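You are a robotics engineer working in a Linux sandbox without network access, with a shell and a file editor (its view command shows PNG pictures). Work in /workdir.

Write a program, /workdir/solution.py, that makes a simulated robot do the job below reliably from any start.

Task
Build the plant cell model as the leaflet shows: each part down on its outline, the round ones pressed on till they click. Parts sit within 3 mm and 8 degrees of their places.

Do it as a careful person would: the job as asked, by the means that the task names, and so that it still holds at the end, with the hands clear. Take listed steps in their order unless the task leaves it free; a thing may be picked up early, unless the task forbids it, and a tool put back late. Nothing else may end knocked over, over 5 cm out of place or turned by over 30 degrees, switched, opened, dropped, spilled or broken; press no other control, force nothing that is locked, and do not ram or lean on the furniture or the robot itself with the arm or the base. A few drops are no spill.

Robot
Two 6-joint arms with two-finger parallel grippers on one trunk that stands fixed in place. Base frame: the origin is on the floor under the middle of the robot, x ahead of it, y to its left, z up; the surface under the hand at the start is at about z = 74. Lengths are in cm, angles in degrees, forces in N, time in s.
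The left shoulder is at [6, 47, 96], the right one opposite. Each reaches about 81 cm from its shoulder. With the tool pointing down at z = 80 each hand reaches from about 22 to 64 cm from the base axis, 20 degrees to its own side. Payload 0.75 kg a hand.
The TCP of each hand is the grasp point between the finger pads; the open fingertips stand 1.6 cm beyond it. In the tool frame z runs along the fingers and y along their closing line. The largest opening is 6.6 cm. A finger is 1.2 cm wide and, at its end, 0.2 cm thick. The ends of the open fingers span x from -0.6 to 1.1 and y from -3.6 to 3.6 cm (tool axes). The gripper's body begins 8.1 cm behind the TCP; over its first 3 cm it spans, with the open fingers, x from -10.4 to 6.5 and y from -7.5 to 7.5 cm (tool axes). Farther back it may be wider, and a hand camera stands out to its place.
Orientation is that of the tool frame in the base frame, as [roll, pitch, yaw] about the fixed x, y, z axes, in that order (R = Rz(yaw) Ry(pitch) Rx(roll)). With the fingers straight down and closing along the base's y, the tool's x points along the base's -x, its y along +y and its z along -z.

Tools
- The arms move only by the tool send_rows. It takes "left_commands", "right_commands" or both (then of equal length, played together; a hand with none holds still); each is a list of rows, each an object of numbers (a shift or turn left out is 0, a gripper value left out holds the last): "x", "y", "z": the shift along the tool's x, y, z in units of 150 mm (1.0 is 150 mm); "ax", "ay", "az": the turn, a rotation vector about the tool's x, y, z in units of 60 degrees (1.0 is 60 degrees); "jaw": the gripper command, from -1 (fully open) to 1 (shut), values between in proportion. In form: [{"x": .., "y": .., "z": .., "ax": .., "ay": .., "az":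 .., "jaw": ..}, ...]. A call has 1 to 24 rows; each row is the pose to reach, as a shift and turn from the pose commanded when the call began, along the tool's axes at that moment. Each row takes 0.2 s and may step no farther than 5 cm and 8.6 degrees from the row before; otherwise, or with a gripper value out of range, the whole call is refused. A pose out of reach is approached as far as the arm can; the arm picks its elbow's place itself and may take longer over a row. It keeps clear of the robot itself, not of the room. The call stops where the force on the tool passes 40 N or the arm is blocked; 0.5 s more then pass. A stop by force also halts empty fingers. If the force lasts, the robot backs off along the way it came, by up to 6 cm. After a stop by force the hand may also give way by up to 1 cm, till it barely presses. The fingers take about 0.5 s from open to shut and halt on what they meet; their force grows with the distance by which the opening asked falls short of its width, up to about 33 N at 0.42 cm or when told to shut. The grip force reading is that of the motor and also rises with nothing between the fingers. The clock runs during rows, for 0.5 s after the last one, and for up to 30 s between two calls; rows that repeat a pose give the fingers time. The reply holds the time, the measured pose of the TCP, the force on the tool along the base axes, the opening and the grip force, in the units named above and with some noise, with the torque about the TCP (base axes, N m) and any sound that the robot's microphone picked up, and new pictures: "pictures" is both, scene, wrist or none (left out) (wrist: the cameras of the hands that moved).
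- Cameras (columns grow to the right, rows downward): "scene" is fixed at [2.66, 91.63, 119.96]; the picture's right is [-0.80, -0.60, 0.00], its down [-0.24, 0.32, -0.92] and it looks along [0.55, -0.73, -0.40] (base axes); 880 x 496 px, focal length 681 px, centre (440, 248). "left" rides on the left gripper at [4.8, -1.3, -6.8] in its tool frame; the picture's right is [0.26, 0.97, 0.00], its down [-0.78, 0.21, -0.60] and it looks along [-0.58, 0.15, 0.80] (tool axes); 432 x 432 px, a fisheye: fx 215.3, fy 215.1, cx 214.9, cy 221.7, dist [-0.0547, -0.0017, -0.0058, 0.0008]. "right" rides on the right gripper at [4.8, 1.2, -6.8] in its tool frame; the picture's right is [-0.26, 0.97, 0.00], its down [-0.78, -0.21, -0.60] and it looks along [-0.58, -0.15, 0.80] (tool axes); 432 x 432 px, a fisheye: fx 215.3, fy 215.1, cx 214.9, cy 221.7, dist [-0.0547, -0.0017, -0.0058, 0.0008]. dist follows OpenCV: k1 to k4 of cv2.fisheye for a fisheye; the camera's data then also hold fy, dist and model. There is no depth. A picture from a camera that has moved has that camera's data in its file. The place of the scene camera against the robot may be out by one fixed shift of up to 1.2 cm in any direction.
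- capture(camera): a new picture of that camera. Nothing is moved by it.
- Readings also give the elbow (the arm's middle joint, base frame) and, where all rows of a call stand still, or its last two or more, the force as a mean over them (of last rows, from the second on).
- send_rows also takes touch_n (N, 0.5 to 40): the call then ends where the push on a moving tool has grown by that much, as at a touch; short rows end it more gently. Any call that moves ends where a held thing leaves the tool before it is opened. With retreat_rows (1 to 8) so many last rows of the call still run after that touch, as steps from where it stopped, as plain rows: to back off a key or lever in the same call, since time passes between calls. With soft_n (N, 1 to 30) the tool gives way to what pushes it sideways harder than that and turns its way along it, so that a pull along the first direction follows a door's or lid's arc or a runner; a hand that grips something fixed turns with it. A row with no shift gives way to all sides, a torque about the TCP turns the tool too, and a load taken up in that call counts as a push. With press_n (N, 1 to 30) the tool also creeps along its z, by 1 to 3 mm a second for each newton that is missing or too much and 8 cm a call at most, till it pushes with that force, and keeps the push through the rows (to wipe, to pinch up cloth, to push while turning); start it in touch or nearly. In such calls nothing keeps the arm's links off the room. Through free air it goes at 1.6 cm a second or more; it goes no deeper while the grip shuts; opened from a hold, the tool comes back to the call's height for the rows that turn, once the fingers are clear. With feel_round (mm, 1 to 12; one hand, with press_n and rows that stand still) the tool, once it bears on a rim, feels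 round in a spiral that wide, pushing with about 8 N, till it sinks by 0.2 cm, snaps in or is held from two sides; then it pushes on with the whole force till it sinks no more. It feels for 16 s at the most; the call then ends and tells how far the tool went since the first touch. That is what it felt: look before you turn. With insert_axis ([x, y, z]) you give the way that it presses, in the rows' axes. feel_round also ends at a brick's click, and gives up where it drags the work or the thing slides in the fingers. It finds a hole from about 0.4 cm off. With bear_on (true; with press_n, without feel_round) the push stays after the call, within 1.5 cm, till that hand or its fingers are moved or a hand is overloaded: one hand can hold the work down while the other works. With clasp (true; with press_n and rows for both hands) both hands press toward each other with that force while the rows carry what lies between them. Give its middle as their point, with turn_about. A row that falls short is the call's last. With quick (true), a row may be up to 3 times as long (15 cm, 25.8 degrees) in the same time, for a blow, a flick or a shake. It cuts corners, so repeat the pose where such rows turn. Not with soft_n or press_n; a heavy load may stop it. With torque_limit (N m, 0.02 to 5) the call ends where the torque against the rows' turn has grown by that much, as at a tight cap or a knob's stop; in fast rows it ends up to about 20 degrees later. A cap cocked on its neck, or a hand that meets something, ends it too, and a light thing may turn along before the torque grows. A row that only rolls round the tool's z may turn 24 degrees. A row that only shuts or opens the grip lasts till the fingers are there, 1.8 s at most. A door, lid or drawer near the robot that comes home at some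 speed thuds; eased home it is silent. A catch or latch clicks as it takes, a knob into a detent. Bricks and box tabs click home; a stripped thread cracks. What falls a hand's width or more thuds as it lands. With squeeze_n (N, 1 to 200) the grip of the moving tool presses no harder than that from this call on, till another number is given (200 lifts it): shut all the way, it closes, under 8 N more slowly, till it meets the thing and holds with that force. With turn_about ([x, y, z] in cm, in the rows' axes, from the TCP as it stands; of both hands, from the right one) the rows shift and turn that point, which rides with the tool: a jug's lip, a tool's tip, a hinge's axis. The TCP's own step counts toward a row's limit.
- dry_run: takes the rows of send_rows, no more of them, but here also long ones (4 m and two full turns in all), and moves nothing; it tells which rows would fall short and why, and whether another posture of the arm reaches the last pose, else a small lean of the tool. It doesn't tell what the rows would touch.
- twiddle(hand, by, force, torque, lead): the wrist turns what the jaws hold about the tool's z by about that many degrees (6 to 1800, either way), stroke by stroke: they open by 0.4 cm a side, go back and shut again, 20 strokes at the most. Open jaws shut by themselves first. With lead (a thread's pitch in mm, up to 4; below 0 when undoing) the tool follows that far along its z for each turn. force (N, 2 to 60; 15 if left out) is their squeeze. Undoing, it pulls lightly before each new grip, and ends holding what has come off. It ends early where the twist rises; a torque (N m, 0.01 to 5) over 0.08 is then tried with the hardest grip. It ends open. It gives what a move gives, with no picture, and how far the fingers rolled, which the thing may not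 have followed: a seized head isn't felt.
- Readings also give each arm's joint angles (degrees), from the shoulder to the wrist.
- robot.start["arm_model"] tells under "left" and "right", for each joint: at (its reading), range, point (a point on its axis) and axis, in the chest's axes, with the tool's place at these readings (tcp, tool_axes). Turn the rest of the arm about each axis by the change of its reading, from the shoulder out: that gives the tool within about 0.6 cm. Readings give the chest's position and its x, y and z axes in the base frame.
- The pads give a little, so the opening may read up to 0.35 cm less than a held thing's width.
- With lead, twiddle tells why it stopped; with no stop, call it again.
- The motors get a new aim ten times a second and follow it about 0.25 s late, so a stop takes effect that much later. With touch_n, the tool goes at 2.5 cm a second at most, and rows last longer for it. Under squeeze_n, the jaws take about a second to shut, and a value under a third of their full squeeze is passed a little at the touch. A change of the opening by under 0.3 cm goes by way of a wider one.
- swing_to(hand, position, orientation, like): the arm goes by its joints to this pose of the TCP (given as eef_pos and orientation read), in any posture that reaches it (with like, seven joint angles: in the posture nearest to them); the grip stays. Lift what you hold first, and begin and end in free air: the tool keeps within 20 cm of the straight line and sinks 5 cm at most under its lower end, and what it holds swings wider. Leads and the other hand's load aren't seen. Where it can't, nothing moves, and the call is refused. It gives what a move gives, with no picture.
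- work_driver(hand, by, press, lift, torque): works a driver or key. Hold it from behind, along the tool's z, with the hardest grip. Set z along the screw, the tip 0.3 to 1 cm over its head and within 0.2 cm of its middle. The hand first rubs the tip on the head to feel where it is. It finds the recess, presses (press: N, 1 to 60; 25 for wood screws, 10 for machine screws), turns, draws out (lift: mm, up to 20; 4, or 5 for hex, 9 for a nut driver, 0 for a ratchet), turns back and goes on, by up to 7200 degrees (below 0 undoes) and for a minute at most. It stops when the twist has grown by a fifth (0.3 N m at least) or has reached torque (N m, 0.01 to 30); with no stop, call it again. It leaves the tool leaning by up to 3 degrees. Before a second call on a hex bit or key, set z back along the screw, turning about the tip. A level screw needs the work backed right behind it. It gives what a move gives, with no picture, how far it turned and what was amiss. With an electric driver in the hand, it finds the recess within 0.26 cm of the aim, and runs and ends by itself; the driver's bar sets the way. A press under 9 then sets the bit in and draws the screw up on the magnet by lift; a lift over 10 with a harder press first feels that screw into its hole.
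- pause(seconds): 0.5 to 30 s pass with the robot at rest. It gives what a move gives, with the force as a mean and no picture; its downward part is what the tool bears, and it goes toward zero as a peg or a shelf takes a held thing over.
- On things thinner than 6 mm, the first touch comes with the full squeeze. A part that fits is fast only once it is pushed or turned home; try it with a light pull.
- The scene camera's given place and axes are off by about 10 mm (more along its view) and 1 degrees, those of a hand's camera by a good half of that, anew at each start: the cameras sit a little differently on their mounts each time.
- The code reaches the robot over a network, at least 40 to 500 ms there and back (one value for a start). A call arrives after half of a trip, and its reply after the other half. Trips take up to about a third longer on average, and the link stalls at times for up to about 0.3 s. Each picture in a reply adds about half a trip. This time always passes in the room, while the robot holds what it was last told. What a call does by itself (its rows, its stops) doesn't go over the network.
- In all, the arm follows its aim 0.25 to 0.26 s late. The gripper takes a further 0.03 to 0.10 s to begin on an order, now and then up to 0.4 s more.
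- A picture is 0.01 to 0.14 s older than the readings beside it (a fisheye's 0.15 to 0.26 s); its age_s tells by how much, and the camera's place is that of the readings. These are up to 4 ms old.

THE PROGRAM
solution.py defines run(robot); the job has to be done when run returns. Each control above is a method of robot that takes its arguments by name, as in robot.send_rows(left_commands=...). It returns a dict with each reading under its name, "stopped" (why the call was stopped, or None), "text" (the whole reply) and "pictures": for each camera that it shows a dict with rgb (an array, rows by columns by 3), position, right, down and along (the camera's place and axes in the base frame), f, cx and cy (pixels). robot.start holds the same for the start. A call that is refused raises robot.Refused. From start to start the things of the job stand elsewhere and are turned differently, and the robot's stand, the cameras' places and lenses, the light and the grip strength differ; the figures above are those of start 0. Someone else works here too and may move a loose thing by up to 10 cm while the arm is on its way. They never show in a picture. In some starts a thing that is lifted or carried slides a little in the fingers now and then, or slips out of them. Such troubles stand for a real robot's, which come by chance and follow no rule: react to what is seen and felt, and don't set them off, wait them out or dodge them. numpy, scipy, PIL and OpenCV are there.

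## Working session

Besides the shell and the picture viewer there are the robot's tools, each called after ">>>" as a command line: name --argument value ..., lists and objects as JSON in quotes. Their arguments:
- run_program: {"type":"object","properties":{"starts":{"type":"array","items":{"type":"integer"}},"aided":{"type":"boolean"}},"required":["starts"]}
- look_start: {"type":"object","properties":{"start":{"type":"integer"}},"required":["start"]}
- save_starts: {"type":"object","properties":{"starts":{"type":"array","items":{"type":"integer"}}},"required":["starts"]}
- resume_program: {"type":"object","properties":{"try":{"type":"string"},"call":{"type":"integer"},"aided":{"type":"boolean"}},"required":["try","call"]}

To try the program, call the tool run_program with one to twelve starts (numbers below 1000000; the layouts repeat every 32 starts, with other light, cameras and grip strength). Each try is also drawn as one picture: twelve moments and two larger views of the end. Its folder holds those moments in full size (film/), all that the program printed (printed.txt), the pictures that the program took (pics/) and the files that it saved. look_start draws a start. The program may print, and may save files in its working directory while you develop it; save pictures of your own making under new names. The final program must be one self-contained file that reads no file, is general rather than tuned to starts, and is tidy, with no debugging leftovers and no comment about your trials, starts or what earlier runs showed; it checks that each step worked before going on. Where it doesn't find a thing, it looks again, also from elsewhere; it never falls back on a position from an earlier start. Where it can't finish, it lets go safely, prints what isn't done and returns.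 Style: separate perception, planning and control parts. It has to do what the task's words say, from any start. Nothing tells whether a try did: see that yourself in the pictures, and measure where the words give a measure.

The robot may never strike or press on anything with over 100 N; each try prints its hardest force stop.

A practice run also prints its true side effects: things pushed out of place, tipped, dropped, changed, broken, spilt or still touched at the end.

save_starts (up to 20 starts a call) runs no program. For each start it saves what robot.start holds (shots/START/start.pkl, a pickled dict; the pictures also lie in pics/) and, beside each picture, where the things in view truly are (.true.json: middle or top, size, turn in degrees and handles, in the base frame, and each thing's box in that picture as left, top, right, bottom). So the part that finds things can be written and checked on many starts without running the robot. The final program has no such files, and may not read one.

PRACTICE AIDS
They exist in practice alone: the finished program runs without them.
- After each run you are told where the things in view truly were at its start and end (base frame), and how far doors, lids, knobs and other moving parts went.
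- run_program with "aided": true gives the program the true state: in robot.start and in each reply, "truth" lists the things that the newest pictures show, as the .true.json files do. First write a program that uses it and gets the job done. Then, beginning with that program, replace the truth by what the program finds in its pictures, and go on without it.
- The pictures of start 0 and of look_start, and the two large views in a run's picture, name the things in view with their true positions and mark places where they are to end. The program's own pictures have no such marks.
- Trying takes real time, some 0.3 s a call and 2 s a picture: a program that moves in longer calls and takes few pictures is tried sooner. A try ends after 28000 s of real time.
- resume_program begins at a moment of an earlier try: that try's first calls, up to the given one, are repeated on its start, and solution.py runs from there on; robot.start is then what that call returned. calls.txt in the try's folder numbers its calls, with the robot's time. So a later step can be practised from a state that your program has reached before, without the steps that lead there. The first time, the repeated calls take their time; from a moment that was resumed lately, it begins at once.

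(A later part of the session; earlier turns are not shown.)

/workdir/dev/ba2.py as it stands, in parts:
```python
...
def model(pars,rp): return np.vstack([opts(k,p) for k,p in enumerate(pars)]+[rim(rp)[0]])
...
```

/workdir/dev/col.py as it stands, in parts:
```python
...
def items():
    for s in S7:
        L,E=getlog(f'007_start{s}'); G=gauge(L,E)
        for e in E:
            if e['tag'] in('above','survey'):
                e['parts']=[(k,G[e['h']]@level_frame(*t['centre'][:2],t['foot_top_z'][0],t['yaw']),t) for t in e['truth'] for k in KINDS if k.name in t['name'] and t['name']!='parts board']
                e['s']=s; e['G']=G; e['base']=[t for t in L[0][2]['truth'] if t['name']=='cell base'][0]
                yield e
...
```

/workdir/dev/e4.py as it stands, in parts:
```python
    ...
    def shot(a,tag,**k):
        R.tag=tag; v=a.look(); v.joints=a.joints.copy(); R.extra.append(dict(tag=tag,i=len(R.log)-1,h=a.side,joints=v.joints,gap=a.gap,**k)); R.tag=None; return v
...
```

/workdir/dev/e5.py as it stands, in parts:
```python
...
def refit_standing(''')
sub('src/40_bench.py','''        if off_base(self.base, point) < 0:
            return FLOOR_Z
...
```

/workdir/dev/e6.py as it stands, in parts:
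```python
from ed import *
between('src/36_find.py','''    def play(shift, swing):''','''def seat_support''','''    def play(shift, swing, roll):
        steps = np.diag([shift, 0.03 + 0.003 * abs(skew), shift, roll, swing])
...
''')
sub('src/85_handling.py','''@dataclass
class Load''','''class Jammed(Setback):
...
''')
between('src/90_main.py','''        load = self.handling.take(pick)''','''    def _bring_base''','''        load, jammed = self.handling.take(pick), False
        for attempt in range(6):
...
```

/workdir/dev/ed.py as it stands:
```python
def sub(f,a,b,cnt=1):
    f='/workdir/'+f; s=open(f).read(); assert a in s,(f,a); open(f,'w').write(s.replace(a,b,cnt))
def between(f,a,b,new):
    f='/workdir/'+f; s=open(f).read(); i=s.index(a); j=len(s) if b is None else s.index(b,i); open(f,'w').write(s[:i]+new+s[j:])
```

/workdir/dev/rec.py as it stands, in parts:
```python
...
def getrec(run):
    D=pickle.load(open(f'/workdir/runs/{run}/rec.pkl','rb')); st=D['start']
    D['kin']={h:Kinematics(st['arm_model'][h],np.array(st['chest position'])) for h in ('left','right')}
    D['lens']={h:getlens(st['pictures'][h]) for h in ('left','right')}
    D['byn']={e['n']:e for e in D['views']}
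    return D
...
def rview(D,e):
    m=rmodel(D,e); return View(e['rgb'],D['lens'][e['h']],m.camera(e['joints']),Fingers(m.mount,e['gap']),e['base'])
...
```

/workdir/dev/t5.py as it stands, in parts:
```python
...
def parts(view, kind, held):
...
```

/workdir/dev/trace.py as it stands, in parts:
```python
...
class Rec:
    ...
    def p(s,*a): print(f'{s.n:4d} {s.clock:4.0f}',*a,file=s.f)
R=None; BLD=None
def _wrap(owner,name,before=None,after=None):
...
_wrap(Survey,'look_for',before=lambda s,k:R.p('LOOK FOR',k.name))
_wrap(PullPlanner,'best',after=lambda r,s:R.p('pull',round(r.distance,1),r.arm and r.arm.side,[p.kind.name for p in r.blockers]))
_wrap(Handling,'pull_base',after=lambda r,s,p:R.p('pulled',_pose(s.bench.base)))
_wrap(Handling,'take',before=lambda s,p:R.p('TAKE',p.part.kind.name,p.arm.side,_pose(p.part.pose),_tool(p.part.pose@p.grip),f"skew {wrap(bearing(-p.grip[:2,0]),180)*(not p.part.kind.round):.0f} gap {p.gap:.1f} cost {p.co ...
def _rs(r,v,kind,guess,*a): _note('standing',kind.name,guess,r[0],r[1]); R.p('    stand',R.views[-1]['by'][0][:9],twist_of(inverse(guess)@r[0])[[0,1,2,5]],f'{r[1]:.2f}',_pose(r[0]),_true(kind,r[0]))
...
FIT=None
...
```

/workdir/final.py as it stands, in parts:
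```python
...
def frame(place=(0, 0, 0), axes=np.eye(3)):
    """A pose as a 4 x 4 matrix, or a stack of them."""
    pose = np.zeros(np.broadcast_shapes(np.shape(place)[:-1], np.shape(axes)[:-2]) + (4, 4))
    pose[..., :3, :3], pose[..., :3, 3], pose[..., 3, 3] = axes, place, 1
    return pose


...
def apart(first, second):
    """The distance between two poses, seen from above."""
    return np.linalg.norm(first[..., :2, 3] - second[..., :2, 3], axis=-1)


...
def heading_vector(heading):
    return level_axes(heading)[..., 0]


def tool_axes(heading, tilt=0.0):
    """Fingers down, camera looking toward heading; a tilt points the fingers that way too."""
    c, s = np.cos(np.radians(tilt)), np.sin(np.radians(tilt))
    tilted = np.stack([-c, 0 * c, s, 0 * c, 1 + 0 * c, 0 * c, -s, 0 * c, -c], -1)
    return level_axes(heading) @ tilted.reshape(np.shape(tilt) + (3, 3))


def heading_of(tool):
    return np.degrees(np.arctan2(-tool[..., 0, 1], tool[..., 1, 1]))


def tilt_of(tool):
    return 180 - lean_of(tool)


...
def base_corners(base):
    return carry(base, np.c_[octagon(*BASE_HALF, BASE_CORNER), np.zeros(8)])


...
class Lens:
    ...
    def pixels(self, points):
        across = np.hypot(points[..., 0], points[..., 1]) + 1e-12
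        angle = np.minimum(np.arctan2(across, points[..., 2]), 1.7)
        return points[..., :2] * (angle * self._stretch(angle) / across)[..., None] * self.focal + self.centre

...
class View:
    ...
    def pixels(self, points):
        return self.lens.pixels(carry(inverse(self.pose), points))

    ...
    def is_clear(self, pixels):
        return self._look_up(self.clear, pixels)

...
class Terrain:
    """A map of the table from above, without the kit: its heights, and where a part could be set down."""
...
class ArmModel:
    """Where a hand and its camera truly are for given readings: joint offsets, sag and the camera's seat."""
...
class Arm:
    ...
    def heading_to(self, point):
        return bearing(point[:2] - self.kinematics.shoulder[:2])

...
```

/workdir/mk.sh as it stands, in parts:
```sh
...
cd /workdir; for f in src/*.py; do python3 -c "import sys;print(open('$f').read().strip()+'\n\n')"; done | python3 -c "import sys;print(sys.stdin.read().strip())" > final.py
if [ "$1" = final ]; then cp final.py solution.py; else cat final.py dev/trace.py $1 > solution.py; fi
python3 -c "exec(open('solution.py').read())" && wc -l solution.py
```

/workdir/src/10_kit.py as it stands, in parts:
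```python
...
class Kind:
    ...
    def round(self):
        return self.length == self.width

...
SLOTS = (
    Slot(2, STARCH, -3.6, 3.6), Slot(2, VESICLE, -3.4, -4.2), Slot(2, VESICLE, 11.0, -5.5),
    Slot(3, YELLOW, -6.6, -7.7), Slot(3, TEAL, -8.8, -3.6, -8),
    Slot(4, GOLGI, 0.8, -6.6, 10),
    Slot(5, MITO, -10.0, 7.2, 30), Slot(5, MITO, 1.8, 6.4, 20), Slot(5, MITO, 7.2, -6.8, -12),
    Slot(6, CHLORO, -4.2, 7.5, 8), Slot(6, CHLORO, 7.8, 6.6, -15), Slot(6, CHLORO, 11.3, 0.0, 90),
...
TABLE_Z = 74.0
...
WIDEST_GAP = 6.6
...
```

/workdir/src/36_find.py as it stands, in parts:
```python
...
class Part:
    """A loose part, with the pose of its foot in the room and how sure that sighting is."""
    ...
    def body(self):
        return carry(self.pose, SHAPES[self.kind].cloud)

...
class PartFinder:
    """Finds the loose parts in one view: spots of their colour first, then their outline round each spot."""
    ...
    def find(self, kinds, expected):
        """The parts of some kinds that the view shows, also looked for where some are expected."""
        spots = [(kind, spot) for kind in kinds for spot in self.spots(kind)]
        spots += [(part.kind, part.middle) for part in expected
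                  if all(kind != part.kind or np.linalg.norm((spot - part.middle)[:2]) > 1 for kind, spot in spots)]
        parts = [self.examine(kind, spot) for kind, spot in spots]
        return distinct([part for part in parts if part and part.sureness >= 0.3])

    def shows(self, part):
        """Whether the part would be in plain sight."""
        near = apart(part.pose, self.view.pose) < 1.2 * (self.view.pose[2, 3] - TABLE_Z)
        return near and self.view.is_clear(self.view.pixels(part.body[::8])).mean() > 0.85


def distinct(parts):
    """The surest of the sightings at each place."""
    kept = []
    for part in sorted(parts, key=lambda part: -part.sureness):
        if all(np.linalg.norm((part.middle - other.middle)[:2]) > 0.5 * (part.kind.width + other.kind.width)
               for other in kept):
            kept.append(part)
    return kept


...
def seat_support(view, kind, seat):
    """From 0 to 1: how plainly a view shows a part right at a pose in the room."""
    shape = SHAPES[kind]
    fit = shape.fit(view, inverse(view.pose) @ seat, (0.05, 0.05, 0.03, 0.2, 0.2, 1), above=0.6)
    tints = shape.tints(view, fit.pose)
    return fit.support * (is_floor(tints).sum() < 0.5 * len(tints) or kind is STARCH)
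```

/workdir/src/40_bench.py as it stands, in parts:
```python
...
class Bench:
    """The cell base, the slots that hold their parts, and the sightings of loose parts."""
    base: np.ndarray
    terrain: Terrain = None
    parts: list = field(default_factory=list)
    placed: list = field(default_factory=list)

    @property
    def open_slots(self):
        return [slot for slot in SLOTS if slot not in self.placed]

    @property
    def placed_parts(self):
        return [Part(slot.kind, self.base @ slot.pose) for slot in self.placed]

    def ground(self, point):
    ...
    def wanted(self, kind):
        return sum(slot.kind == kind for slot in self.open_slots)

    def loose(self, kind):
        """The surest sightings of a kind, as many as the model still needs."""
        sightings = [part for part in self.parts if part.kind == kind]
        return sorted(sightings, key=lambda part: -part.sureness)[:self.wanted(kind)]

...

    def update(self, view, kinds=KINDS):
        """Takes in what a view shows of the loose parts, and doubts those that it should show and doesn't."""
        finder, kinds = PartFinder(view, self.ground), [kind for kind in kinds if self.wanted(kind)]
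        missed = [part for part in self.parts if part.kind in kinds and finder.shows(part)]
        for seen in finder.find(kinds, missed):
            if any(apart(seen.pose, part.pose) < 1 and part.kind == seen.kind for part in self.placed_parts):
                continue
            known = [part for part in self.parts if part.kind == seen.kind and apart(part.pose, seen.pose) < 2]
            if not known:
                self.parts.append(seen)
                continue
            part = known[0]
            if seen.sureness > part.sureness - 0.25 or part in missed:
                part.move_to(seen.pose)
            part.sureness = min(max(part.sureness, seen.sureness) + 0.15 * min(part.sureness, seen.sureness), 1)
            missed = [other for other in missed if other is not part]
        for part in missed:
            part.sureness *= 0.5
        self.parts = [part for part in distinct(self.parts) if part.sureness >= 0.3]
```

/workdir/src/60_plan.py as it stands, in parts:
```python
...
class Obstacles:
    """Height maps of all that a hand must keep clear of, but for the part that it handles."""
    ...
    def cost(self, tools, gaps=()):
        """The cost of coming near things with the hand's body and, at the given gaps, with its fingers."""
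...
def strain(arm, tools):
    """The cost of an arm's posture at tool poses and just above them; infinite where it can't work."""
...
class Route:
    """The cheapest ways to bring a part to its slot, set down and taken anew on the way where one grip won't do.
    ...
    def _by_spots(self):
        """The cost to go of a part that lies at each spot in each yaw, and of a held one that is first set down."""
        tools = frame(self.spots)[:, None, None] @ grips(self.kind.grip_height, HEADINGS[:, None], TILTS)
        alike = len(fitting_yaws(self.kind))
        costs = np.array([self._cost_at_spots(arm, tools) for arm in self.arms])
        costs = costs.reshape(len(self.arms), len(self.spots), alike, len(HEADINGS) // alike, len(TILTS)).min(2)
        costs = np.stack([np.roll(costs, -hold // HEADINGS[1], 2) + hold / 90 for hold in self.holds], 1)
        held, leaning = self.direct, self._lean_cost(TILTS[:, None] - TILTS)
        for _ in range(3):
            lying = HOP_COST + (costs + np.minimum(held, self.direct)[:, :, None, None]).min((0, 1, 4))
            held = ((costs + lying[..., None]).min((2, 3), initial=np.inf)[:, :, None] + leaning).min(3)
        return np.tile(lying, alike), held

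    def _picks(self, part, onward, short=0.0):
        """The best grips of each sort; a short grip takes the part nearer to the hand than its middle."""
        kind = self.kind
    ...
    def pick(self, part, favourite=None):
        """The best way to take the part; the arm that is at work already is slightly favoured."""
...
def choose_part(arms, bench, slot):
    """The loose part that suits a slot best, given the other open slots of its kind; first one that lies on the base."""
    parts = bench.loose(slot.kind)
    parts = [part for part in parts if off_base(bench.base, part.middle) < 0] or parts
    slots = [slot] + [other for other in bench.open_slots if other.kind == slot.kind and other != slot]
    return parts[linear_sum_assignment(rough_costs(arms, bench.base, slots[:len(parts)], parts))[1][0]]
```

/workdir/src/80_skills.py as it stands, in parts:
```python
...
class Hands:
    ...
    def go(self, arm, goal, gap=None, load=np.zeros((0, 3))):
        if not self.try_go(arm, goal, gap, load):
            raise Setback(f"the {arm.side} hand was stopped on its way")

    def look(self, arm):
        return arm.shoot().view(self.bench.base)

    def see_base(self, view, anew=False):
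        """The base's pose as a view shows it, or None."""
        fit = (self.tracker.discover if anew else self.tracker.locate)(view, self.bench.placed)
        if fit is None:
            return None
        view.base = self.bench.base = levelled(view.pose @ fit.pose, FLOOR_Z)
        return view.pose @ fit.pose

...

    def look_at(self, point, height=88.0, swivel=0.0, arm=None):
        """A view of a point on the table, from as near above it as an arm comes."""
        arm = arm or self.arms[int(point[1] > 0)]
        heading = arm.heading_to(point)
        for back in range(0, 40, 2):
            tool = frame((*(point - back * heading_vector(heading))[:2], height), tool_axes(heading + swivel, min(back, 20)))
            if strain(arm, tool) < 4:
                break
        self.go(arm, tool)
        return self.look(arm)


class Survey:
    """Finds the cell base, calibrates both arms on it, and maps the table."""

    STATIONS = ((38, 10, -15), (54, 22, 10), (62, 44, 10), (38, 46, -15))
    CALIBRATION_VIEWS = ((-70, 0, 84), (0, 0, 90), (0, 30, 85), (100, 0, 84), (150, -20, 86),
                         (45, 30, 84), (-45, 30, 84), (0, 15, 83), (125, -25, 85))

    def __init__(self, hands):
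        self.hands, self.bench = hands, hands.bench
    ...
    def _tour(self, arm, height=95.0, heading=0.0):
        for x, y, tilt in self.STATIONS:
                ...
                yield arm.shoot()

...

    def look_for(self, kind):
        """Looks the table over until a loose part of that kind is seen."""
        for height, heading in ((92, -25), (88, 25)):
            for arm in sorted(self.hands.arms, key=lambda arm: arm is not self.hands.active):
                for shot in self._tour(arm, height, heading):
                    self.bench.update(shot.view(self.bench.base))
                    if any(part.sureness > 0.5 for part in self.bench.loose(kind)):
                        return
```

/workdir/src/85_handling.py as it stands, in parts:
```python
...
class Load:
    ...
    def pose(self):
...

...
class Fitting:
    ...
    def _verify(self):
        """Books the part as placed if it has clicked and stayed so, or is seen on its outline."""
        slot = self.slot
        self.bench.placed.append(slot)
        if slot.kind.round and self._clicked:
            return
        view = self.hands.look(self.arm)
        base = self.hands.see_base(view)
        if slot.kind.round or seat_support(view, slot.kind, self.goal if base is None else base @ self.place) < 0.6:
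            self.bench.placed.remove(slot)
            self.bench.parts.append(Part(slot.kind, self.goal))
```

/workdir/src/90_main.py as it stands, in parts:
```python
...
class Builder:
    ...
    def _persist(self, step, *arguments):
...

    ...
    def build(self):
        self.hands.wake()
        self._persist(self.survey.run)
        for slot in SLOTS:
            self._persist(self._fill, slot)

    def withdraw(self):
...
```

View /workdir/v/r.png

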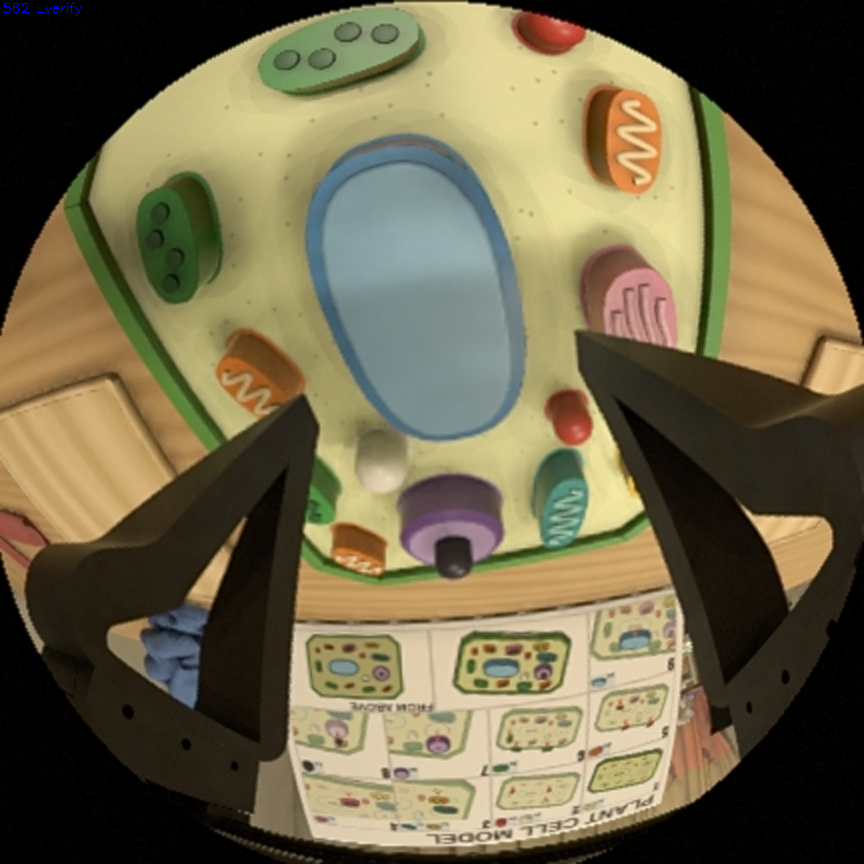

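```bash
cd /workdir/dev && cat > e7.py <<'E'
from ed import *
sub('src/40_bench.py','''    """The cell base, the slots that hold their parts, and the sightings of loose parts."""''','''    """The cell base, the slots that hold their parts, the sightings of loose parts, and those that didn't last."""''')
sub('src/40_bench.py','''    placed: list = field(default_factory=list)
''','''    placed: list = field(default_factory=list)
    vanished: list = field(default_factory=list)
''')
sub('src/40_bench.py','''        self.parts = [part for part in distinct''','''        self.vanished += [part for part in missed if part.sureness < 0.3]
        self.parts = [part for part in distinct''')
sub('src/40_bench.py','''    def update(self''','''    def reopen(self, slot):
        """Counts a slot's part as loose again."""
        self.placed.remove(slot)
        self.parts.append(Part(slot.kind, self.base @ slot.pose))

    def update(self''')
sub('src/85_handling.py','''            self.bench.placed.remove(slot)
            self.bench.parts.append(Part(slot.kind, self.goal))''','''            self.bench.reopen(slot)''')
between('src/36_find.py','''    def shows(self, part):''','''def distinct''','''
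def shows(view, part):
    """Whether a part would be in plain sight."""
    near = apart(part.pose, view.pose) < 1.2 * (view.pose[2, 3] - TABLE_Z)
    return near and view.is_clear(view.pixels(part.body[::8])).mean() > 0.85


''')
sub('src/40_bench.py','finder.shows(part)','shows(view, part)')
sub('src/40_bench.py','''        finder, kinds = PartFinder(view, self.ground), [kind for kind in kinds if self.wanted(kind)]''','''        kinds = [kind for kind in kinds if self.wanted(kind)]''')
sub('src/40_bench.py','finder.find(kinds, missed)','PartFinder(view, self.ground).find(kinds, missed)')
between('src/80_skills.py','''    def look_at(self''','''class Survey''','''    def look_at(self, point, swivel=0.0):
        """A close view of a point on the table, from as near above it as an arm comes."""
        arm = self.active if self.active and abs(point[1]) < 8 else self.arms[int(point[1] > 0)]
        heading = arm.heading_to(point)
        for back in range(0, 40, 2):
            place = (*(point - back * heading_vector(heading))[:2], max(point[2] + 6, 83))
            tool = frame(place, tool_axes(heading + swivel, min(back, 20)))
            if strain(arm, tool) + Obstacles(self.bench).cost(tool, [WIDEST_GAP]) < 4:
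                break
        self.go(arm, tool, WIDEST_GAP)
        return self.look(arm)


''')
between('src/80_skills.py','''    def look_for(self''',None,'''    def _search_views(self, kind):
        """Views of where parts of a kind were last seen, then of the whole table, then of the cell base."""
        for part in [part for part in self.bench.vanished if part.kind == kind][:-3:-1]:
            yield from (self.hands.look_at(part.middle, swivel) for swivel in (0, 50, -50))
        for height, heading in ((92, -25), (88, 25)):
            for arm in sorted(self.hands.arms, key=lambda arm: arm is not self.hands.active):
                yield from (shot.view(self.bench.base) for shot in self._tour(arm, height, heading))
        yield from (self.hands.look_at(corner) for corner in base_corners(self.bench.base))

    def look_for(self, kind):
        for view in self._search_views(kind):
            self.bench.update(view)
            if any(part.sureness > 0.5 for part in self.bench.loose(kind)):
                return

    def inspect(self):
        """Looks the model over, and opens the slots again on which the parts plainly don't sit."""
        doubts = dict.fromkeys(self.bench.placed, 0)
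        for swivel in (0, 0, 40, -40, 0, 70, -70):
            if not doubts:
                return
            view = self.hands.look_at((self.bench.base @ min(doubts, key=doubts.get).pose)[:3, 3], swivel)
            base = self.hands.see_base(view)
            for slot in [] if base is None else [slot for slot in doubts if shows(view, Part(slot.kind, base @ slot.pose))]:
                doubts[slot] += 1
                if seat_support(view, slot.kind, base @ slot.pose) > (0.35 if slot.kind.round else 0.6):
                    del doubts[slot]
        for slot in [slot for slot, count in doubts.items() if count > 2]:
            self.bench.reopen(slot)
''')
sub('src/90_main.py','''        for slot in SLOTS:
            self._persist(self._fill, slot)
''','''        for _ in range(3):
            for slot in self.bench.open_slots:
                self._persist(self._fill, slot)
            self._persist(self.survey.inspect)
            if not self.bench.open_slots:
                return
''')
sub('dev/trace.py',"_wrap(PullPlanner,'best'","_wrap(Survey,'inspect',before=lambda s:R.p('INSPECT'),after=lambda r,s:R.p('INSPECTED',len(s.bench.placed)))\n_wrap(PullPlanner,'best'")
sub('dev/trace.py',"gap {p.gap:.1f} cost","gap {p.gap:.1f}/{p.height} cost")
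E
python3 e7.py && cd .. && ./mk.sh && sed -n 108,135p src/36_find.py && cat > dev/t8.py <<'E'
from rec import *
D=getrec('014_start12'); st=D['start']
class FA:
    def __init__(s,h,vals): s.side=h; s.kinematics=D['kin'][h]; s.tool=np.eye(4); s.model=ArmModel(s.kinematics,np.eye(4)); s.model.values=vals
arms=[FA(h,[e for e in D['views'] if e['h']==h][-1]['values']) for h in('right','left')]
es=D['views'][:8]
for e in es: e['values']=[a for a in arms if a.side==e['h']][0].model.values
base=[e for e in D['views'] if e['by'][0]=='take'][0]['base']
for e in es: e['base']=base
b=Bench(base); vs=[rview(D,e) for e in es]
for v in vs: b.update(v)
b.terrain=Terrain(vs,b.base,b.loose_parts)
for sl in SLOTS[::2]:
    t=time.time(); part=choose_part(arms,b,sl); p=Route(arms,b,sl,part).pick(part); T=part.pose@p.grip
    print(sl.kind.name,part.pose[:3,3],p.arm.side,round(p.cost,1),p.height,p.gap,round(heading_of(T)),round(tilt_of(T)),round(time.time()-t,1))
E
cd dev && python3 t8.py
```

```text
2392 solution.py
                poses.append(into_camera @ frame(place, axes))
        step = max(0.17, 2 * np.linalg.norm(poses[0][:3, 3]) / view.lens.focal[0])
        rough, score = shape.search(view, poses, lattice(1.3 + 0.1 * kind.length, step, view.pose[:2, :3]))
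        if score < 0.3:
            return None
        upright = lean_of(view.pose @ rough) < 1
        fit = shape.fit(view, rough, (0.6, 0.6, 0.35, 0.3, 0.3, 8) if upright else (0.4, 0.4, 0.4, 5, 5, 5))
        tints = shape.tints(view, fit.pose)
        if len(tints) < 40:
            return None
        misses = {other: tint_miss(other, tints.mean(0)) for other in KINDS}
        colour = np.exp(-np.square(misses[kind] / 0.15)) * (misses[kind] < min(misses.values()) + 0.04)
        near = np.interp(np.linalg.norm(fit.pose[:3, 3]), (14, 17), (0.85, 0))
        alone = np.interp(self._surround(shape, fit.pose), (0.3, 0.75), (near, 1))
        return Part(kind, view.pose @ fit.pose, fit.support * colour * alone)

    def find(self, kinds, expected):
        """The parts of some kinds that the view shows, also looked for where some are expected."""
        spots = [(kind, spot) for kind in kinds for spot in self.spots(kind)]
        spots += [(part.kind, part.middle) for part in expected
                  if all(kind != part.kind or np.linalg.norm((spot - part.middle)[:2]) > 1 for kind, spot in spots)]
        parts = [self.examine(kind, spot) for kind, spot in spots]
        return distinct([part for part in parts if part and part.sureness >= 0.3])


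def shows(view, part):
    """Whether a part would be in plain sight."""
    near = apart(part.pose, view.pose) < 1.2 * (view.pose[2, 3] - TABLE_Z)
starch grain [31.14  5.08 74.18] left 0.2 0.38 4.2 -45 10 0.2
vesicle [ 60.19 -16.99  74.26] right 3.9 0.58 3.6 -90 20 0.2
teal reticulum [56.95 30.44 74.27] left 0.0 0.62 4.2 -62 0 0.2
mitochondrion [55.03 40.62 74.22] left 0.8 0.62 3.7 -139 10 0.1
mitochondrion [ 44.27 -40.32  74.05] right 0.2 0.62 3.7 24 10 0.1
chloroplast [ 57.49 -24.75  74.34] right 3.0 0.62 4.1 80 25 0.1
nucleus [66.78 32.8  73.99] left 0.8 0.8 6.6 -15 15 0.1
vacuole [ 55.98 -40.64  74.06] right 5.3 1.35 6.6 -17 25 0.1
```

>>> run_program --starts '[44,43,34,35,40,42,47,38]' --aided true

```text
start 44: the program ran to its end; ended at 963 s after 548 calls; force stops 0; side effects: none; picture: runs/015_start44/film.png
truly, at the start (base frame, cm): cell base middle [52.5, 3.4, 75.3], turned -92.0 degrees; blue vacuole middle [55.9, -40.7, 75.3], turned -2.0 degrees; green chloroplast middle [29.9, -32.0, 74.9], turned 31.0 degrees; green chloroplast middle [30.2, 13.1, 74.9], turned 131.0 degrees; green chloroplast middle [57.3, -25.1, 75.5], turned 78.0 degrees; orange mitochondrion middle [28.2, 25.0, 74.9], turned -167.0 degrees; orange mitochondrion middle [44.1, -40.4, 74.9], turned -156.0 degrees; orange mitochondrion middle [54.9, 40.1, 75.5], turned 50.0 degrees; pink golgi body middle [55.1, -33.9, 75.5], turned 4.0 degrees; teal reticulum middle [57.1, 30.2, 75.5], turned 119.0 degrees; yellow reticulum middle [42.1, 26.7, 75.5], turned 83.0 degrees; purple nucleus middle [67.0, 32.4, 75.4], turned -168.0 degrees; red vesicle middle [34.3, 35.6, 74.9], turned 71.0 degrees; red vesicle middle [60.0, -17.3, 75.5], turned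 173.0 degrees; white starch grain middle [31.0, 4.7, 75.0], turned -31.0 degrees; black nucleolus middle [47.3, 33.5, 75.4], turned 50.0 degrees
truly, at the end (base frame, cm): cell base middle [47.6, 3.9, 75.3], turned -92.0 degrees; blue vacuole middle [47.6, 0.7, 77.3], turned 88.0 degrees; green chloroplast middle [47.2, -7.4, 76.9], turned 178.0 degrees; green chloroplast middle [55.3, 7.8, 76.9], turned -84.0 degrees; green chloroplast middle [53.9, -4.2, 76.9], turned 75.0 degrees; orange mitochondrion middle [55.2, 13.6, 76.9], turned -62.0 degrees; orange mitochondrion middle [40.5, -3.1, 76.9], turned -105.0 degrees; orange mitochondrion middle [53.9, 1.9, 76.9], turned -72.0 degrees; pink golgi body middle [41.0, 3.3, 76.9], turned 97.0 degrees; teal reticulum middle [44.3, 12.8, 76.9], turned 80.0 degrees; yellow reticulum middle [40.2, 10.7, 76.9], turned -92.0 degrees; purple nucleus middle [49.7, 12.4, 77.5], turned 176.0 degrees; red vesicle middle [43.5, 7.4, 76.9], turned -37.0 degrees; red vesicle middle [41.7, -6.9, 76.9], turned 58.0 degrees; white starch grain middle [51.3, 7.3, 77.0], turned -14.0 degrees; black nucleolus middle [49.7, 12.4, 79.1], turned 138.0 degrees

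start 43: the program ran to its end; ended at 885 s after 491 calls; force stops 0; side effects: none; picture: runs/015_start43/film.png
truly, at the start (base frame, cm): cell base middle [39.7, -1.0, 75.3], turned -90.0 degrees; blue vacuole middle [57.0, -36.5, 75.9], turned -5.0 degrees; green chloroplast middle [55.2, -23.6, 75.5], turned -143.0 degrees; green chloroplast middle [52.1, 19.0, 75.5], turned -157.0 degrees; green chloroplast middle [49.3, -19.6, 74.9], turned -10.0 degrees; orange mitochondrion middle [42.1, 21.1, 75.5], turned -165.0 degrees; orange mitochondrion middle [48.0, -47.8, 74.9], turned 165.0 degrees; orange mitochondrion middle [49.2, 32.1, 75.5], turned 80.0 degrees; pink golgi body middle [24.6, -33.4, 74.9], turned 175.0 degrees; teal reticulum middle [43.4, 33.2, 75.5], turned -70.0 degrees; yellow reticulum middle [42.0, 46.5, 74.9], turned 117.0 degrees; purple nucleus middle [60.6, 34.9, 76.0], turned 92.0 degrees; red vesicle middle [73.9, 28.6, 74.9], turned 62.0 degrees; red vesicle middle [49.2, -26.3, 75.5], turned -90.0 degrees; white starch grain middle [66.8, -31.7, 75.0], turned 108.0 degrees; black nucleolus middle [46.9, 20.6, 75.4], turned -43.0 degrees
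truly, at the end (base frame, cm): cell base middle [39.7, -1.0, 75.3], turned -90.0 degrees; blue vacuole middle [39.8, -4.2, 77.3], turned 90.0 degrees; green chloroplast middle [46.3, -8.8, 76.9], turned -105.0 degrees; green chloroplast middle [47.2, 3.1, 76.9], turned 98.0 degrees; green chloroplast middle [39.7, -12.3, 76.9], turned -1.0 degrees; orange mitochondrion middle [46.9, 8.9, 76.9], turned 120.0 degrees; orange mitochondrion middle [32.9, -8.2, 76.9], turned -102.0 degrees; orange mitochondrion middle [46.1, -2.8, 76.9], turned 110.0 degrees; pink golgi body middle [33.1, -1.8, 76.9], turned 100.0 degrees; teal reticulum middle [36.1, 7.8, 76.9], turned -98.0 degrees; yellow reticulum middle [32.0, 5.6, 76.9], turned 90.0 degrees; purple nucleus middle [41.5, 7.6, 77.5], turned 46.0 degrees; red vesicle middle [35.5, 2.4, 76.9], turned 23.0 degrees; red vesicle middle [34.1, -12.0, 76.9], turned -31.0 degrees; white starch grain middle [43.3, 2.6, 77.0], turned -147.0 degrees; black nucleolus middle [41.5, 7.6, 79.1], turned 92.0 degrees

start 34: the program ran to its end; ended at 855 s after 483 calls; force stops 0; side effects: none; picture: runs/015_start34/film.png
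truly, at the start (base frame, cm): cell base middle [47.6, 2.6, 75.3], turned -176.0 degrees; blue vacuole middle [55.4, -31.5, 75.9], turned -9.0 degrees; green chloroplast middle [38.9, -40.1, 74.9], turned -137.0 degrees; green chloroplast middle [35.2, 21.7, 74.9], turned 142.0 degrees; green chloroplast middle [35.1, -13.9, 74.9], turned 156.0 degrees; orange mitochondrion middle [56.6, 43.9, 74.9], turned 6.0 degrees; orange mitochondrion middle [47.8, -42.7, 74.9], turned -64.0 degrees; orange mitochondrion middle [68.4, 37.4, 74.9], turned -102.0 degrees; pink golgi body middle [47.6, -13.2, 74.9], turned 17.0 degrees; teal reticulum middle [52.4, 36.4, 75.5], turned 57.0 degrees; yellow reticulum middle [37.1, 40.0, 74.9], turned -130.0 degrees; purple nucleus middle [55.3, 26.4, 76.0], turned -105.0 degrees; red vesicle middle [54.4, 18.5, 74.9], turned 18.0 degrees; red vesicle middle [33.9, -20.0, 74.9], turned -175.0 degrees; white starch grain middle [37.0, -34.4, 75.0], turned 109.0 degrees; black nucleolus middle [43.7, 35.0, 75.4], turned -88.0 degrees
truly, at the end (base frame, cm): cell base middle [39.4, 1.9, 75.3], turned -177.0 degrees; blue vacuole middle [36.2, 1.9, 77.3], turned -177.0 degrees; green chloroplast middle [31.9, -5.1, 76.9], turned 168.0 degrees; green chloroplast middle [28.1, 1.3, 76.9], turned 93.0 degrees; green chloroplast middle [44.0, -5.4, 76.9], turned 11.0 degrees; orange mitochondrion middle [31.9, 8.4, 76.9], turned -9.0 degrees; orange mitochondrion middle [37.9, -4.6, 76.9], turned -157.0 degrees; orange mitochondrion middle [49.7, -4.8, 76.9], turned -147.0 degrees; pink golgi body middle [38.3, 8.5, 76.9], turned 12.0 degrees; teal reticulum middle [48.0, 6.0, 76.9], turned 175.0 degrees; yellow reticulum middle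 [45.6, 9.9, 76.9], turned -177.0 degrees; purple nucleus middle [48.0, 0.5, 77.5], turned -107.0 degrees; red vesicle middle [42.6, 6.3, 76.9], turned 7.0 degrees; red vesicle middle [28.1, 6.9, 76.9], turned -159.0 degrees; white starch grain middle [43.1, -1.5, 77.0], turned 171.0 degrees; black nucleolus middle [48.0, 0.5, 79.1], turned -39.0 degrees

start 35: the program ran to its end; ended at 1164 s after 598 calls; force stops 0; side effects: none; picture: runs/015_start35/film.png
truly, at the start (base frame, cm): cell base middle [42.5, 0.4, 75.3], turned -10.0 degrees; blue vacuole middle [51.9, -30.2, 75.9], turned -67.0 degrees; green chloroplast middle [44.1, -43.6, 74.9], turned -156.0 degrees; green chloroplast middle [41.2, 37.5, 75.5], turned -87.0 degrees; green chloroplast middle [58.0, -18.5, 75.5], turned -32.0 degrees; orange mitochondrion middle [63.8, 17.2, 74.9], turned -104.0 degrees; orange mitochondrion middle [42.3, -30.8, 75.5], turned 121.0 degrees; orange mitochondrion middle [34.4, 25.8, 74.9], turned 136.0 degrees; pink golgi body middle [65.1, -39.8, 74.9], turned 86.0 degrees; teal reticulum middle [45.2, 25.9, 75.5], turned -26.0 degrees; yellow reticulum middle [68.9, 31.8, 74.9], turned -77.0 degrees; purple nucleus middle [69.1, 41.9, 75.4], turned -18.0 degrees; red vesicle middle [52.5, 30.3, 75.5], turned -33.0 degrees; red vesicle middle [64.0, -12.4, 74.9], turned -62.0 degrees; white starch grain middle [36.6, -18.2, 75.0], turned 74.0 degrees; black nucleolus middle [55.8, 25.0, 75.4], turned -34.0 degrees
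truly, at the end (base frame, cm): cell base middle [40.1, 0.0, 75.3], turned -10.0 degrees; blue vacuole middle [43.3, -0.5, 77.3], turned 169.0 degrees; green chloroplast middle [51.2, -2.0, 76.9], turned -101.0 degrees; green chloroplast middle [37.4, 8.1, 76.9], turned 177.0 degrees; green chloroplast middle [49.0, 5.1, 76.9], turned -25.0 degrees; orange mitochondrion middle [43.1, 6.0, 76.9], turned -170.0 degrees; orange mitochondrion middle [46.0, -7.9, 76.9], turned 157.0 degrees; orange mitochondrion middle [31.6, 8.9, 76.9], turned 20.0 degrees; pink golgi body middle [39.7, -6.5, 76.9], turned 179.0 degrees; teal reticulum middle [30.8, -1.9, 76.9], turned -19.0 degrees; yellow reticulum middle [32.2, -6.3, 76.9], turned -10.0 degrees; purple nucleus middle [32.0, 3.4, 77.5], turned -70.0 degrees; red vesicle middle [36.0, -3.5, 76.9], turned -72.0 degrees; red vesicle middle [49.9, -7.4, 76.9], turned -65.0 degrees; white starch grain middle [37.2, 4.2, 77.0], turned -2.0 degrees; black nucleolus middle [32.0, 3.4, 79.1], turned -127.0 degrees

start 40: the program ran to its end; ended at 994 s after 570 calls; force stops 0; side effects: none; picture: runs/015_start40/film.png
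truly, at the start (base frame, cm): cell base middle [48.2, -0.7, 75.3], turned -171.0 degrees; blue vacuole middle [59.2, -25.5, 75.9], turned -38.0 degrees; green chloroplast middle [43.2, -43.3, 74.9], turned 75.0 degrees; green chloroplast middle [48.9, 32.8, 75.5], turned 151.0 degrees; green chloroplast middle [43.4, -25.4, 75.5], turned -44.0 degrees; orange mitochondrion middle [60.0, 39.0, 75.5], turned -121.0 degrees; orange mitochondrion middle [29.6, -26.7, 74.9], turned -8.0 degrees; orange mitochondrion middle [48.7, 19.7, 74.9], turned -162.0 degrees; pink golgi body middle [31.5, -36.4, 74.9], turned -40.0 degrees; teal reticulum middle [69.8, 42.8, 74.9], turned -72.0 degrees; yellow reticulum middle [30.1, 16.2, 74.9], turned 15.0 degrees; purple nucleus middle [68.4, 29.7, 75.4], turned -40.0 degrees; red vesicle middle [23.7, 25.4, 74.9], turned 92.0 degrees; red vesicle middle [38.5, -19.7, 74.9], turned 156.0 degrees; white starch grain middle [50.6, -25.3, 75.6], turned 27.0 degrees; black nucleolus middle [61.5, 24.4, 75.4], turned -45.0 degrees
truly, at the end (base frame, cm): cell base middle [41.0, -0.4, 75.3], turned -171.0 degrees; blue vacuole middle [37.9, -0.7, 77.3], turned 8.0 degrees; green chloroplast middle [34.3, -8.0, 76.9], turned -6.0 degrees; green chloroplast middle [29.9, -2.0, 76.9], turned 98.0 degrees; green chloroplast middle [46.3, -7.1, 76.9], turned -163.0 degrees; orange mitochondrion middle [32.9, 5.3, 76.9], turned 177.0 degrees; orange mitochondrion middle [40.2, -6.9, 76.9], turned 28.0 degrees; orange mitochondrion middle [52.0, -6.0, 76.9], turned -142.0 degrees; pink golgi body middle [39.2, 6.1, 76.9], turned -163.0 degrees; teal reticulum middle [49.2, 4.5, 76.9], turned 1.0 degrees; yellow reticulum middle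 [46.4, 8.3, 76.9], turned 9.0 degrees; purple nucleus middle [49.8, -0.9, 77.5], turned -74.0 degrees; red vesicle middle [43.8, 4.3, 76.9], turned -32.0 degrees; red vesicle middle [29.3, 3.4, 76.9], turned -31.0 degrees; white starch grain middle [45.1, -3.4, 77.0], turned 50.0 degrees; black nucleolus middle [49.8, -0.9, 79.1], turned -62.0 degrees

start 42: the program ran to its end; ended at 1044 s after 533 calls; force stops 0; side effects: none; picture: runs/015_start42/film.png
truly, at the start (base frame, cm): cell base middle [52.7, -6.9, 75.3], turned -94.0 degrees; blue vacuole middle [57.0, -41.5, 75.9], turned -5.0 degrees; green chloroplast middle [60.5, -34.3, 75.5], turned -51.0 degrees; green chloroplast middle [49.6, 17.3, 75.5], turned -113.0 degrees; green chloroplast middle [65.2, -52.2, 74.9], turned 58.0 degrees; orange mitochondrion middle [68.8, 18.3, 74.9], turned -48.0 degrees; orange mitochondrion middle [41.0, -50.2, 74.9], turned 55.0 degrees; orange mitochondrion middle [59.2, 23.5, 75.5], turned -8.0 degrees; pink golgi body middle [57.4, -28.9, 75.5], turned 9.0 degrees; teal reticulum middle [48.5, 26.9, 75.5], turned -173.0 degrees; yellow reticulum middle [74.0, 23.7, 74.9], turned -107.0 degrees; purple nucleus middle [27.5, 16.3, 75.4], turned -117.0 degrees; red vesicle middle [54.8, 24.3, 75.5], turned 160.0 degrees; red vesicle middle [33.6, -43.7, 74.9], turned 110.0 degrees; white starch grain middle [33.1, -31.2, 75.0], turned 41.0 degrees; black nucleolus middle [35.5, -14.4, 74.8], turned -26.0 degrees
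truly, at the end (base frame, cm): cell base middle [35.5, -7.3, 75.3], turned -93.0 degrees; blue vacuole middle [35.3, -10.4, 77.3], turned 87.0 degrees; green chloroplast middle [34.9, -18.5, 76.9], turned 177.0 degrees; green chloroplast middle [43.2, -3.5, 76.9], turned -85.0 degrees; green chloroplast middle [41.7, -15.4, 76.9], turned 71.0 degrees; orange mitochondrion middle [41.8, -9.4, 76.9], turned -73.0 degrees; orange mitochondrion middle [28.3, -14.0, 76.9], turned 75.0 degrees; orange mitochondrion middle [43.3, 2.3, 76.9], turned -64.0 degrees; pink golgi body middle [28.9, -7.6, 76.9], turned 97.0 degrees; teal reticulum middle [32.4, 1.7, 76.9], turned 79.0 degrees; yellow reticulum middle [28.2, -0.2, 76.9], turned 87.0 degrees; purple nucleus middle [37.8, 1.2, 77.5], turned 76.0 degrees; red vesicle middle [31.5, -3.6, 76.9], turned 127.0 degrees; red vesicle middle [29.4, -17.9, 76.9], turned 151.0 degrees; white starch grain middle [39.3, -3.9, 77.0], turned 7.0 degrees; black nucleolus middle [37.8, 1.2, 79.1], turned 153.0 degrees

start 47: the program ran to its end; ended at 971 s after 475 calls; force stops 0; side effects: none; picture: runs/015_start47/film.png
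truly, at the start (base frame, cm): cell base middle [52.8, 4.0, 75.3], turned -92.0 degrees; blue vacuole middle [31.1, -29.1, 75.3], turned -121.0 degrees; green chloroplast middle [43.1, -18.0, 75.5], turned -165.0 degrees; green chloroplast middle [31.0, 12.8, 74.9], turned -7.0 degrees; green chloroplast middle [31.1, -16.6, 74.9], turned 73.0 degrees; orange mitochondrion middle [36.4, 19.8, 74.9], turned -100.0 degrees; orange mitochondrion middle [65.5, -31.0, 74.9], turned -83.0 degrees; orange mitochondrion middle [48.4, 31.6, 75.5], turned 74.0 degrees; pink golgi body middle [59.1, -39.9, 74.9], turned 89.0 degrees; teal reticulum middle [28.6, 36.4, 74.9], turned 9.0 degrees; yellow reticulum middle [25.4, 25.2, 74.9], turned 161.0 degrees; purple nucleus middle [74.2, 34.9, 75.4], turned -66.0 degrees; red vesicle middle [52.8, 37.6, 75.5], turned -14.0 degrees; white starch grain middle [37.1, -13.0, 75.0], turned 172.0 degrees; black nucleolus middle [37.2, 5.5, 74.8], turned -176.0 degrees; parts board middle [52.0, 32.5, 74.5], turned -90.0 degrees
truly, at the end (base frame, cm): cell base middle [37.4, 4.5, 75.3], turned -92.0 degrees; blue vacuole middle [31.1, -29.1, 75.3], turned -121.0 degrees; green chloroplast middle [43.1, -18.0, 75.5], turned -165.0 degrees; green chloroplast middle [32.5, 25.8, 74.9], turned -45.0 degrees; green chloroplast middle [31.1, -16.6, 74.9], turned 73.0 degrees; orange mitochondrion middle [25.8, 12.4, 74.9], turned -93.0 degrees; orange mitochondrion middle [43.8, 2.5, 76.9], turned -71.0 degrees; orange mitochondrion middle [45.0, 14.3, 76.9], turned -62.0 degrees; pink golgi body middle [30.9, 4.0, 76.9], turned -81.0 degrees; teal reticulum middle [34.1, 13.4, 76.9], turned -100.0 degrees; yellow reticulum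 middle [30.0, 11.4, 76.9], turned 88.0 degrees; purple nucleus middle [74.2, 34.9, 75.4], turned -66.0 degrees; red vesicle middle [33.3, 8.1, 76.9], turned -166.0 degrees; red vesicle middle [31.5, -6.3, 76.9], turned -144.0 degrees; white starch grain middle [41.1, 8.0, 77.0], turned -137.0 degrees; black nucleolus middle [42.5, 26.0, 75.4], turned -108.0 degrees
Stopped, because the fingers didn't get round the mitochondrion.
Not in place: mitochondrion, chloroplast, chloroplast, chloroplast, nucleus, nucleolus, vacuole

start 38: the program ran to its end; ended at 1058 s after 499 calls; force stops 0; side effects: none; picture: runs/015_start38/film.png
truly, at the start (base frame, cm): cell base middle [51.8, -18.3, 75.3], turned 87.0 degrees; blue vacuole middle [57.0, -51.5, 75.9], turned -5.0 degrees; green chloroplast middle [35.6, -33.4, 74.9], turned -153.0 degrees; green chloroplast middle [28.1, 12.3, 74.9], turned 47.0 degrees; green chloroplast middle [59.5, -42.0, 75.5], turned 5.0 degrees; orange mitochondrion middle [37.4, 26.7, 74.9], turned 57.0 degrees; orange mitochondrion middle [36.6, -23.4, 74.9], turned -77.0 degrees; orange mitochondrion middle [32.6, -8.2, 74.9], turned -56.0 degrees; pink golgi body middle [24.6, -37.4, 74.9], turned 88.0 degrees; teal reticulum middle [62.1, 15.2, 75.5], turned -80.0 degrees; yellow reticulum middle [34.7, 4.7, 74.9], turned -160.0 degrees; purple nucleus middle [68.7, 10.6, 75.4], turned -161.0 degrees; red vesicle middle [46.1, 31.4, 74.9], turned -112.0 degrees; red vesicle middle [51.6, -61.7, 74.9], turned -4.0 degrees; white starch grain middle [44.3, -47.8, 75.6], turned 106.0 degrees; black nucleolus middle [56.4, 8.4, 75.4], turned -30.0 degrees
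truly, at the end (base frame, cm): cell base middle [37.0, -18.3, 75.3], turned 87.0 degrees; blue vacuole middle [37.2, -15.0, 77.3], turned 88.0 degrees; green chloroplast middle [37.6, -6.9, 76.9], turned 177.0 degrees; green chloroplast middle [30.8, -10.1, 76.9], turned 72.0 degrees; green chloroplast middle [29.3, -22.1, 76.9], turned 96.0 degrees; orange mitochondrion middle [30.7, -16.2, 76.9], turned -73.0 degrees; orange mitochondrion middle [29.4, -27.9, 76.9], turned -63.0 degrees; orange mitochondrion middle [44.2, -11.4, 76.9], turned -104.0 degrees; pink golgi body middle [43.7, -17.7, 76.9], turned 96.0 degrees; teal reticulum middle [40.2, -27.2, 76.9], turned -101.0 degrees; yellow reticulum middle [44.4, -25.2, 76.9], turned -93.0 degrees; purple nucleus middle [34.8, -26.8, 77.5], turned 66.0 degrees; red vesicle middle [43.0, -7.5, 76.9], turned 159.0 degrees; red vesicle middle [41.0, -21.8, 76.9], turned -6.0 degrees; white starch grain middle [33.2, -21.7, 77.0], turned -107.0 degrees; black nucleolus middle [34.8, -26.8, 79.1], turned -2.0 degrees
```

```bash
cd /workdir && cat > l.sh <<'E'
#!/bin/bash
cd /workdir; python3 dev/l1.py "$@" | grep -vE '^ *[0-9]+ [a-z]+ [LR] t[0-9]+ (SET *|FIT[0-9]+ t[0-9]+ (v[-.0-9]+ |snap |s[01][.0-9]+ ){1,5}OK *)$' | sed -E 's/(s[01]\.[0-9]+ ){6,}/.. /' | cut -c1-${W:-260}
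E
chmod +x l.sh; ./l.sh $(ls runs | grep ^015)
```

```text
== 015_start34 pull 9.5 right pulled 
  54 starch R t10 SB(57):the starch grain isn't where it was 
 448 vacuol R t10 FIT14 t10 v.24 v.02 s0.95 OK INSPECT .. INSPECTED 15 
 483  855 END placed 15 real 1357 cpu 152 pics 145

== 015_start35 pull 3.6 right pulled 
 111 vesicl R t30 FIT2 t30 v.58 v.48 v-.03 F v.53 v.46 v-.05 snap F OK 
 143 yellow L t25 !152 row 1 (row 1: joint 2 at SB(155):the fingers didn't get round the yellow reticulum 
 245 golgi R t10 FIT5 t10 v.49 v.43 v.54 v.55 v.20 v-.01 s0.91 OK 
 412 chloro R t30 FIT10 t30 v.54 v.86 v.53 v.46 v.33 v-.07 s0.95 OK 
 461 chloro R t20 FIT11 t20 v.58 v.61 v.47 v.43 v.62 F v.38 v.33 v-.01 s0.87 OK 
 560 vacuol R t20 FIT14 t20 v.34 v.02 s1.0 OK INSPECT .. INSPECTED 15 
 598 1164 END placed 15 real 1724 cpu 172 pics 178

== 015_start38 pull 15.6 right 
  75 chloro R t0 SET pulled 
 138 vesicl L t25 FIT2 t26 [inhand 150 .20,.14,-.18,2.59,-4.00,.20] v.02 snap v.01 OK 
 180 teal L t25 SB(190):the grip on the teal reticulum didn't hold 
 469 vacuol R t0 FIT14 t0 [inhand 478 .02,.01,-.54,.56,-.54,-.04] v.18 v-.05 s0.91 OK INSPECT .. INSPECTED 15 
 499 1058 END placed 15 real 1543 cpu 170 pics 159

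== 015_start40 pull 8.9 left pulled 
  76 vesicl L t10 FIT1 t10 [inhand 87 .37,-.25,-.24,-1.63,-13.73,-.02] SB(87):the cell base or the held part has moved FIT1 t27 v.52 v.50 v.52 F v.34 v-.27 snap F OK 
 228 mitoch R t20 FIT6 t20 v.48 v.41 v.51 v.52 v.50 v.50 v.22 v-.13 s0.91 OK 
 371 chloro R t10 FIT9 t10 v.57 v.49 v.46 v.24 v-.03 s0.93 OK 
 416 chloro R t0 FIT10 t0 v.44 v.42 v.41 v.37 v-.02 s0.85 OK 
 512 nucleo L t25 SB(514):the nucleolus isn't where it was 
 514 LOOK 
 516 nucleo L t20 FIT13 t20 v.40 v.23 snap F OK 
 533 vacuol R t10 FIT14 t10 v.28 v-.02 s0.96 OK INSPECT .. INSPECTED 15 
 570  994 END placed 15 real 1523 cpu 160 pics 164

== 015_start42 pull 18.1 right 
  43 nucleo R t0 SET pulled 
 154 yellow L t0 FIT3 t0 v.56 v.53 v.56 v.52 v.26 v-.01 s0.95 OK 
 258 mitoch L t35 SB(260):the mitochondrion isn't where it was 
 260 mitoch L t35 FIT7 t35 v.50 v.54 v.43 v.29 v-.12 s0.92 OK 
 424 nucleo R t10 FIT13 t10 v.73 v.78 v.78 v.77 F [inhand 475 .12,.24,.01,24.40,-13.75,-.19] SB(475):the cell base or the held part has moved SET 
 498 vacuol R t0 FIT14 t0 v.10 v.01 s0.86 OK INSPECT .. INSPECTED 15 
 533 1044 END placed 15 real 1567 cpu 174 pics 165

== 015_start43 pull 0.0 None 
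  62 vesicl L t45 SB(78):the grip on the vesicle didn't hold 
  78 vesicl L t40 SB(89):the grip on the vesicle didn't hold 
  89 vesicl L t45 SB(100):the grip on the vesicle didn't hold 
 100 vesicl L t45 SB(114):the grip on the vesicle didn't hold 
 114 vesicl L t45 SB(125):the grip on the vesicle didn't hold 
 273 mitoch L t25 FIT7 t25 v.43 v.40 v.41 v.43 v.42 v.44 v.37 v.23 v-.09 s0.92 OK 
 350 chloro L t15 FIT9 t15 [inhand 360 .05,.01,.01,-.01,.11,5.17] v.54 v.38 v-.04 s0.9 OK 
 389 chloro R t0 FIT11 t0 v.48 v.46 v.41 v.34 v.04 s0.83 OK 
 457 vacuol R t0 FIT14 t0 v.31 v.01 s0.86 OK INSPECT .. INSPECTED 15 
 491  885 END placed 15 real 1398 cpu 163 pics 159

== 015_start44 pull 6.0 left pulled 
 120 vesicl R t20 FIT2 t20 [inhand 136 -.06,-.21,-.35,-9.17,.63,.06] SB(136):the cell base or the held part has moved FIT2 t29 v.61 v.51 v.60 v.31 v.00 snap F OK 
 352 chloro R t25 FIT10 t25 v.54 v.53 v.54 v.53 v.40 v.43 v.66 F !405 row 1 (row 1: the arm can't s0.76 OK 
 478 vacuol R t20 FIT14 t20 v.62 v.73 v.66 v.49 v.37 v.26 s0.89 OK INSPECT .. INSPECTED 15 
 548  963 END placed 15 real 1516 cpu 163 pics 161

== 015_start47 pull 16.0 left 
  54 mitoch L t0 SB(58):the mitochondrion isn't where it was pull 16.0 left 
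  69 nucleo L t0 SET pulled 
  94 starch R t25 FIT0 t25 v.60 v.77 v.72 v.93 v.47 v.50 v.09 snap F OK 
 241 golgi R t10 FIT5 t10 v.70 v.65 v.67 v.37 v.23 v.11 s1.0 OK 
 373 LOOK 
 426 mitoch L t15 !429 row 3 (row 3: the arm would SB(432):the fingers didn't get round the mitochondrion 
 432 mitoch L t0 SB(437):the mitochondrion isn't where it was 
 437 mitoch L t55 SB(444):the fingers didn't get round the mitochondrion 
 444 mitoch L t55 SB(450):the fingers didn't get round the mitochondrion 
 450 mitoch L t55 SB(456):the fingers didn't get round the mitochondrion 
 456 mitoch L t55 SB(462):the fingers didn't get round the mitochondrion 
 462 mitoch L t55 SB(468):the fingers didn't get round the mitochondrion 
 468 mitoch L t55 SB(474):the fingers didn't get round the mitochondrion 
 475  971 END placed 8 real 1500 cpu 226 pics 148
```

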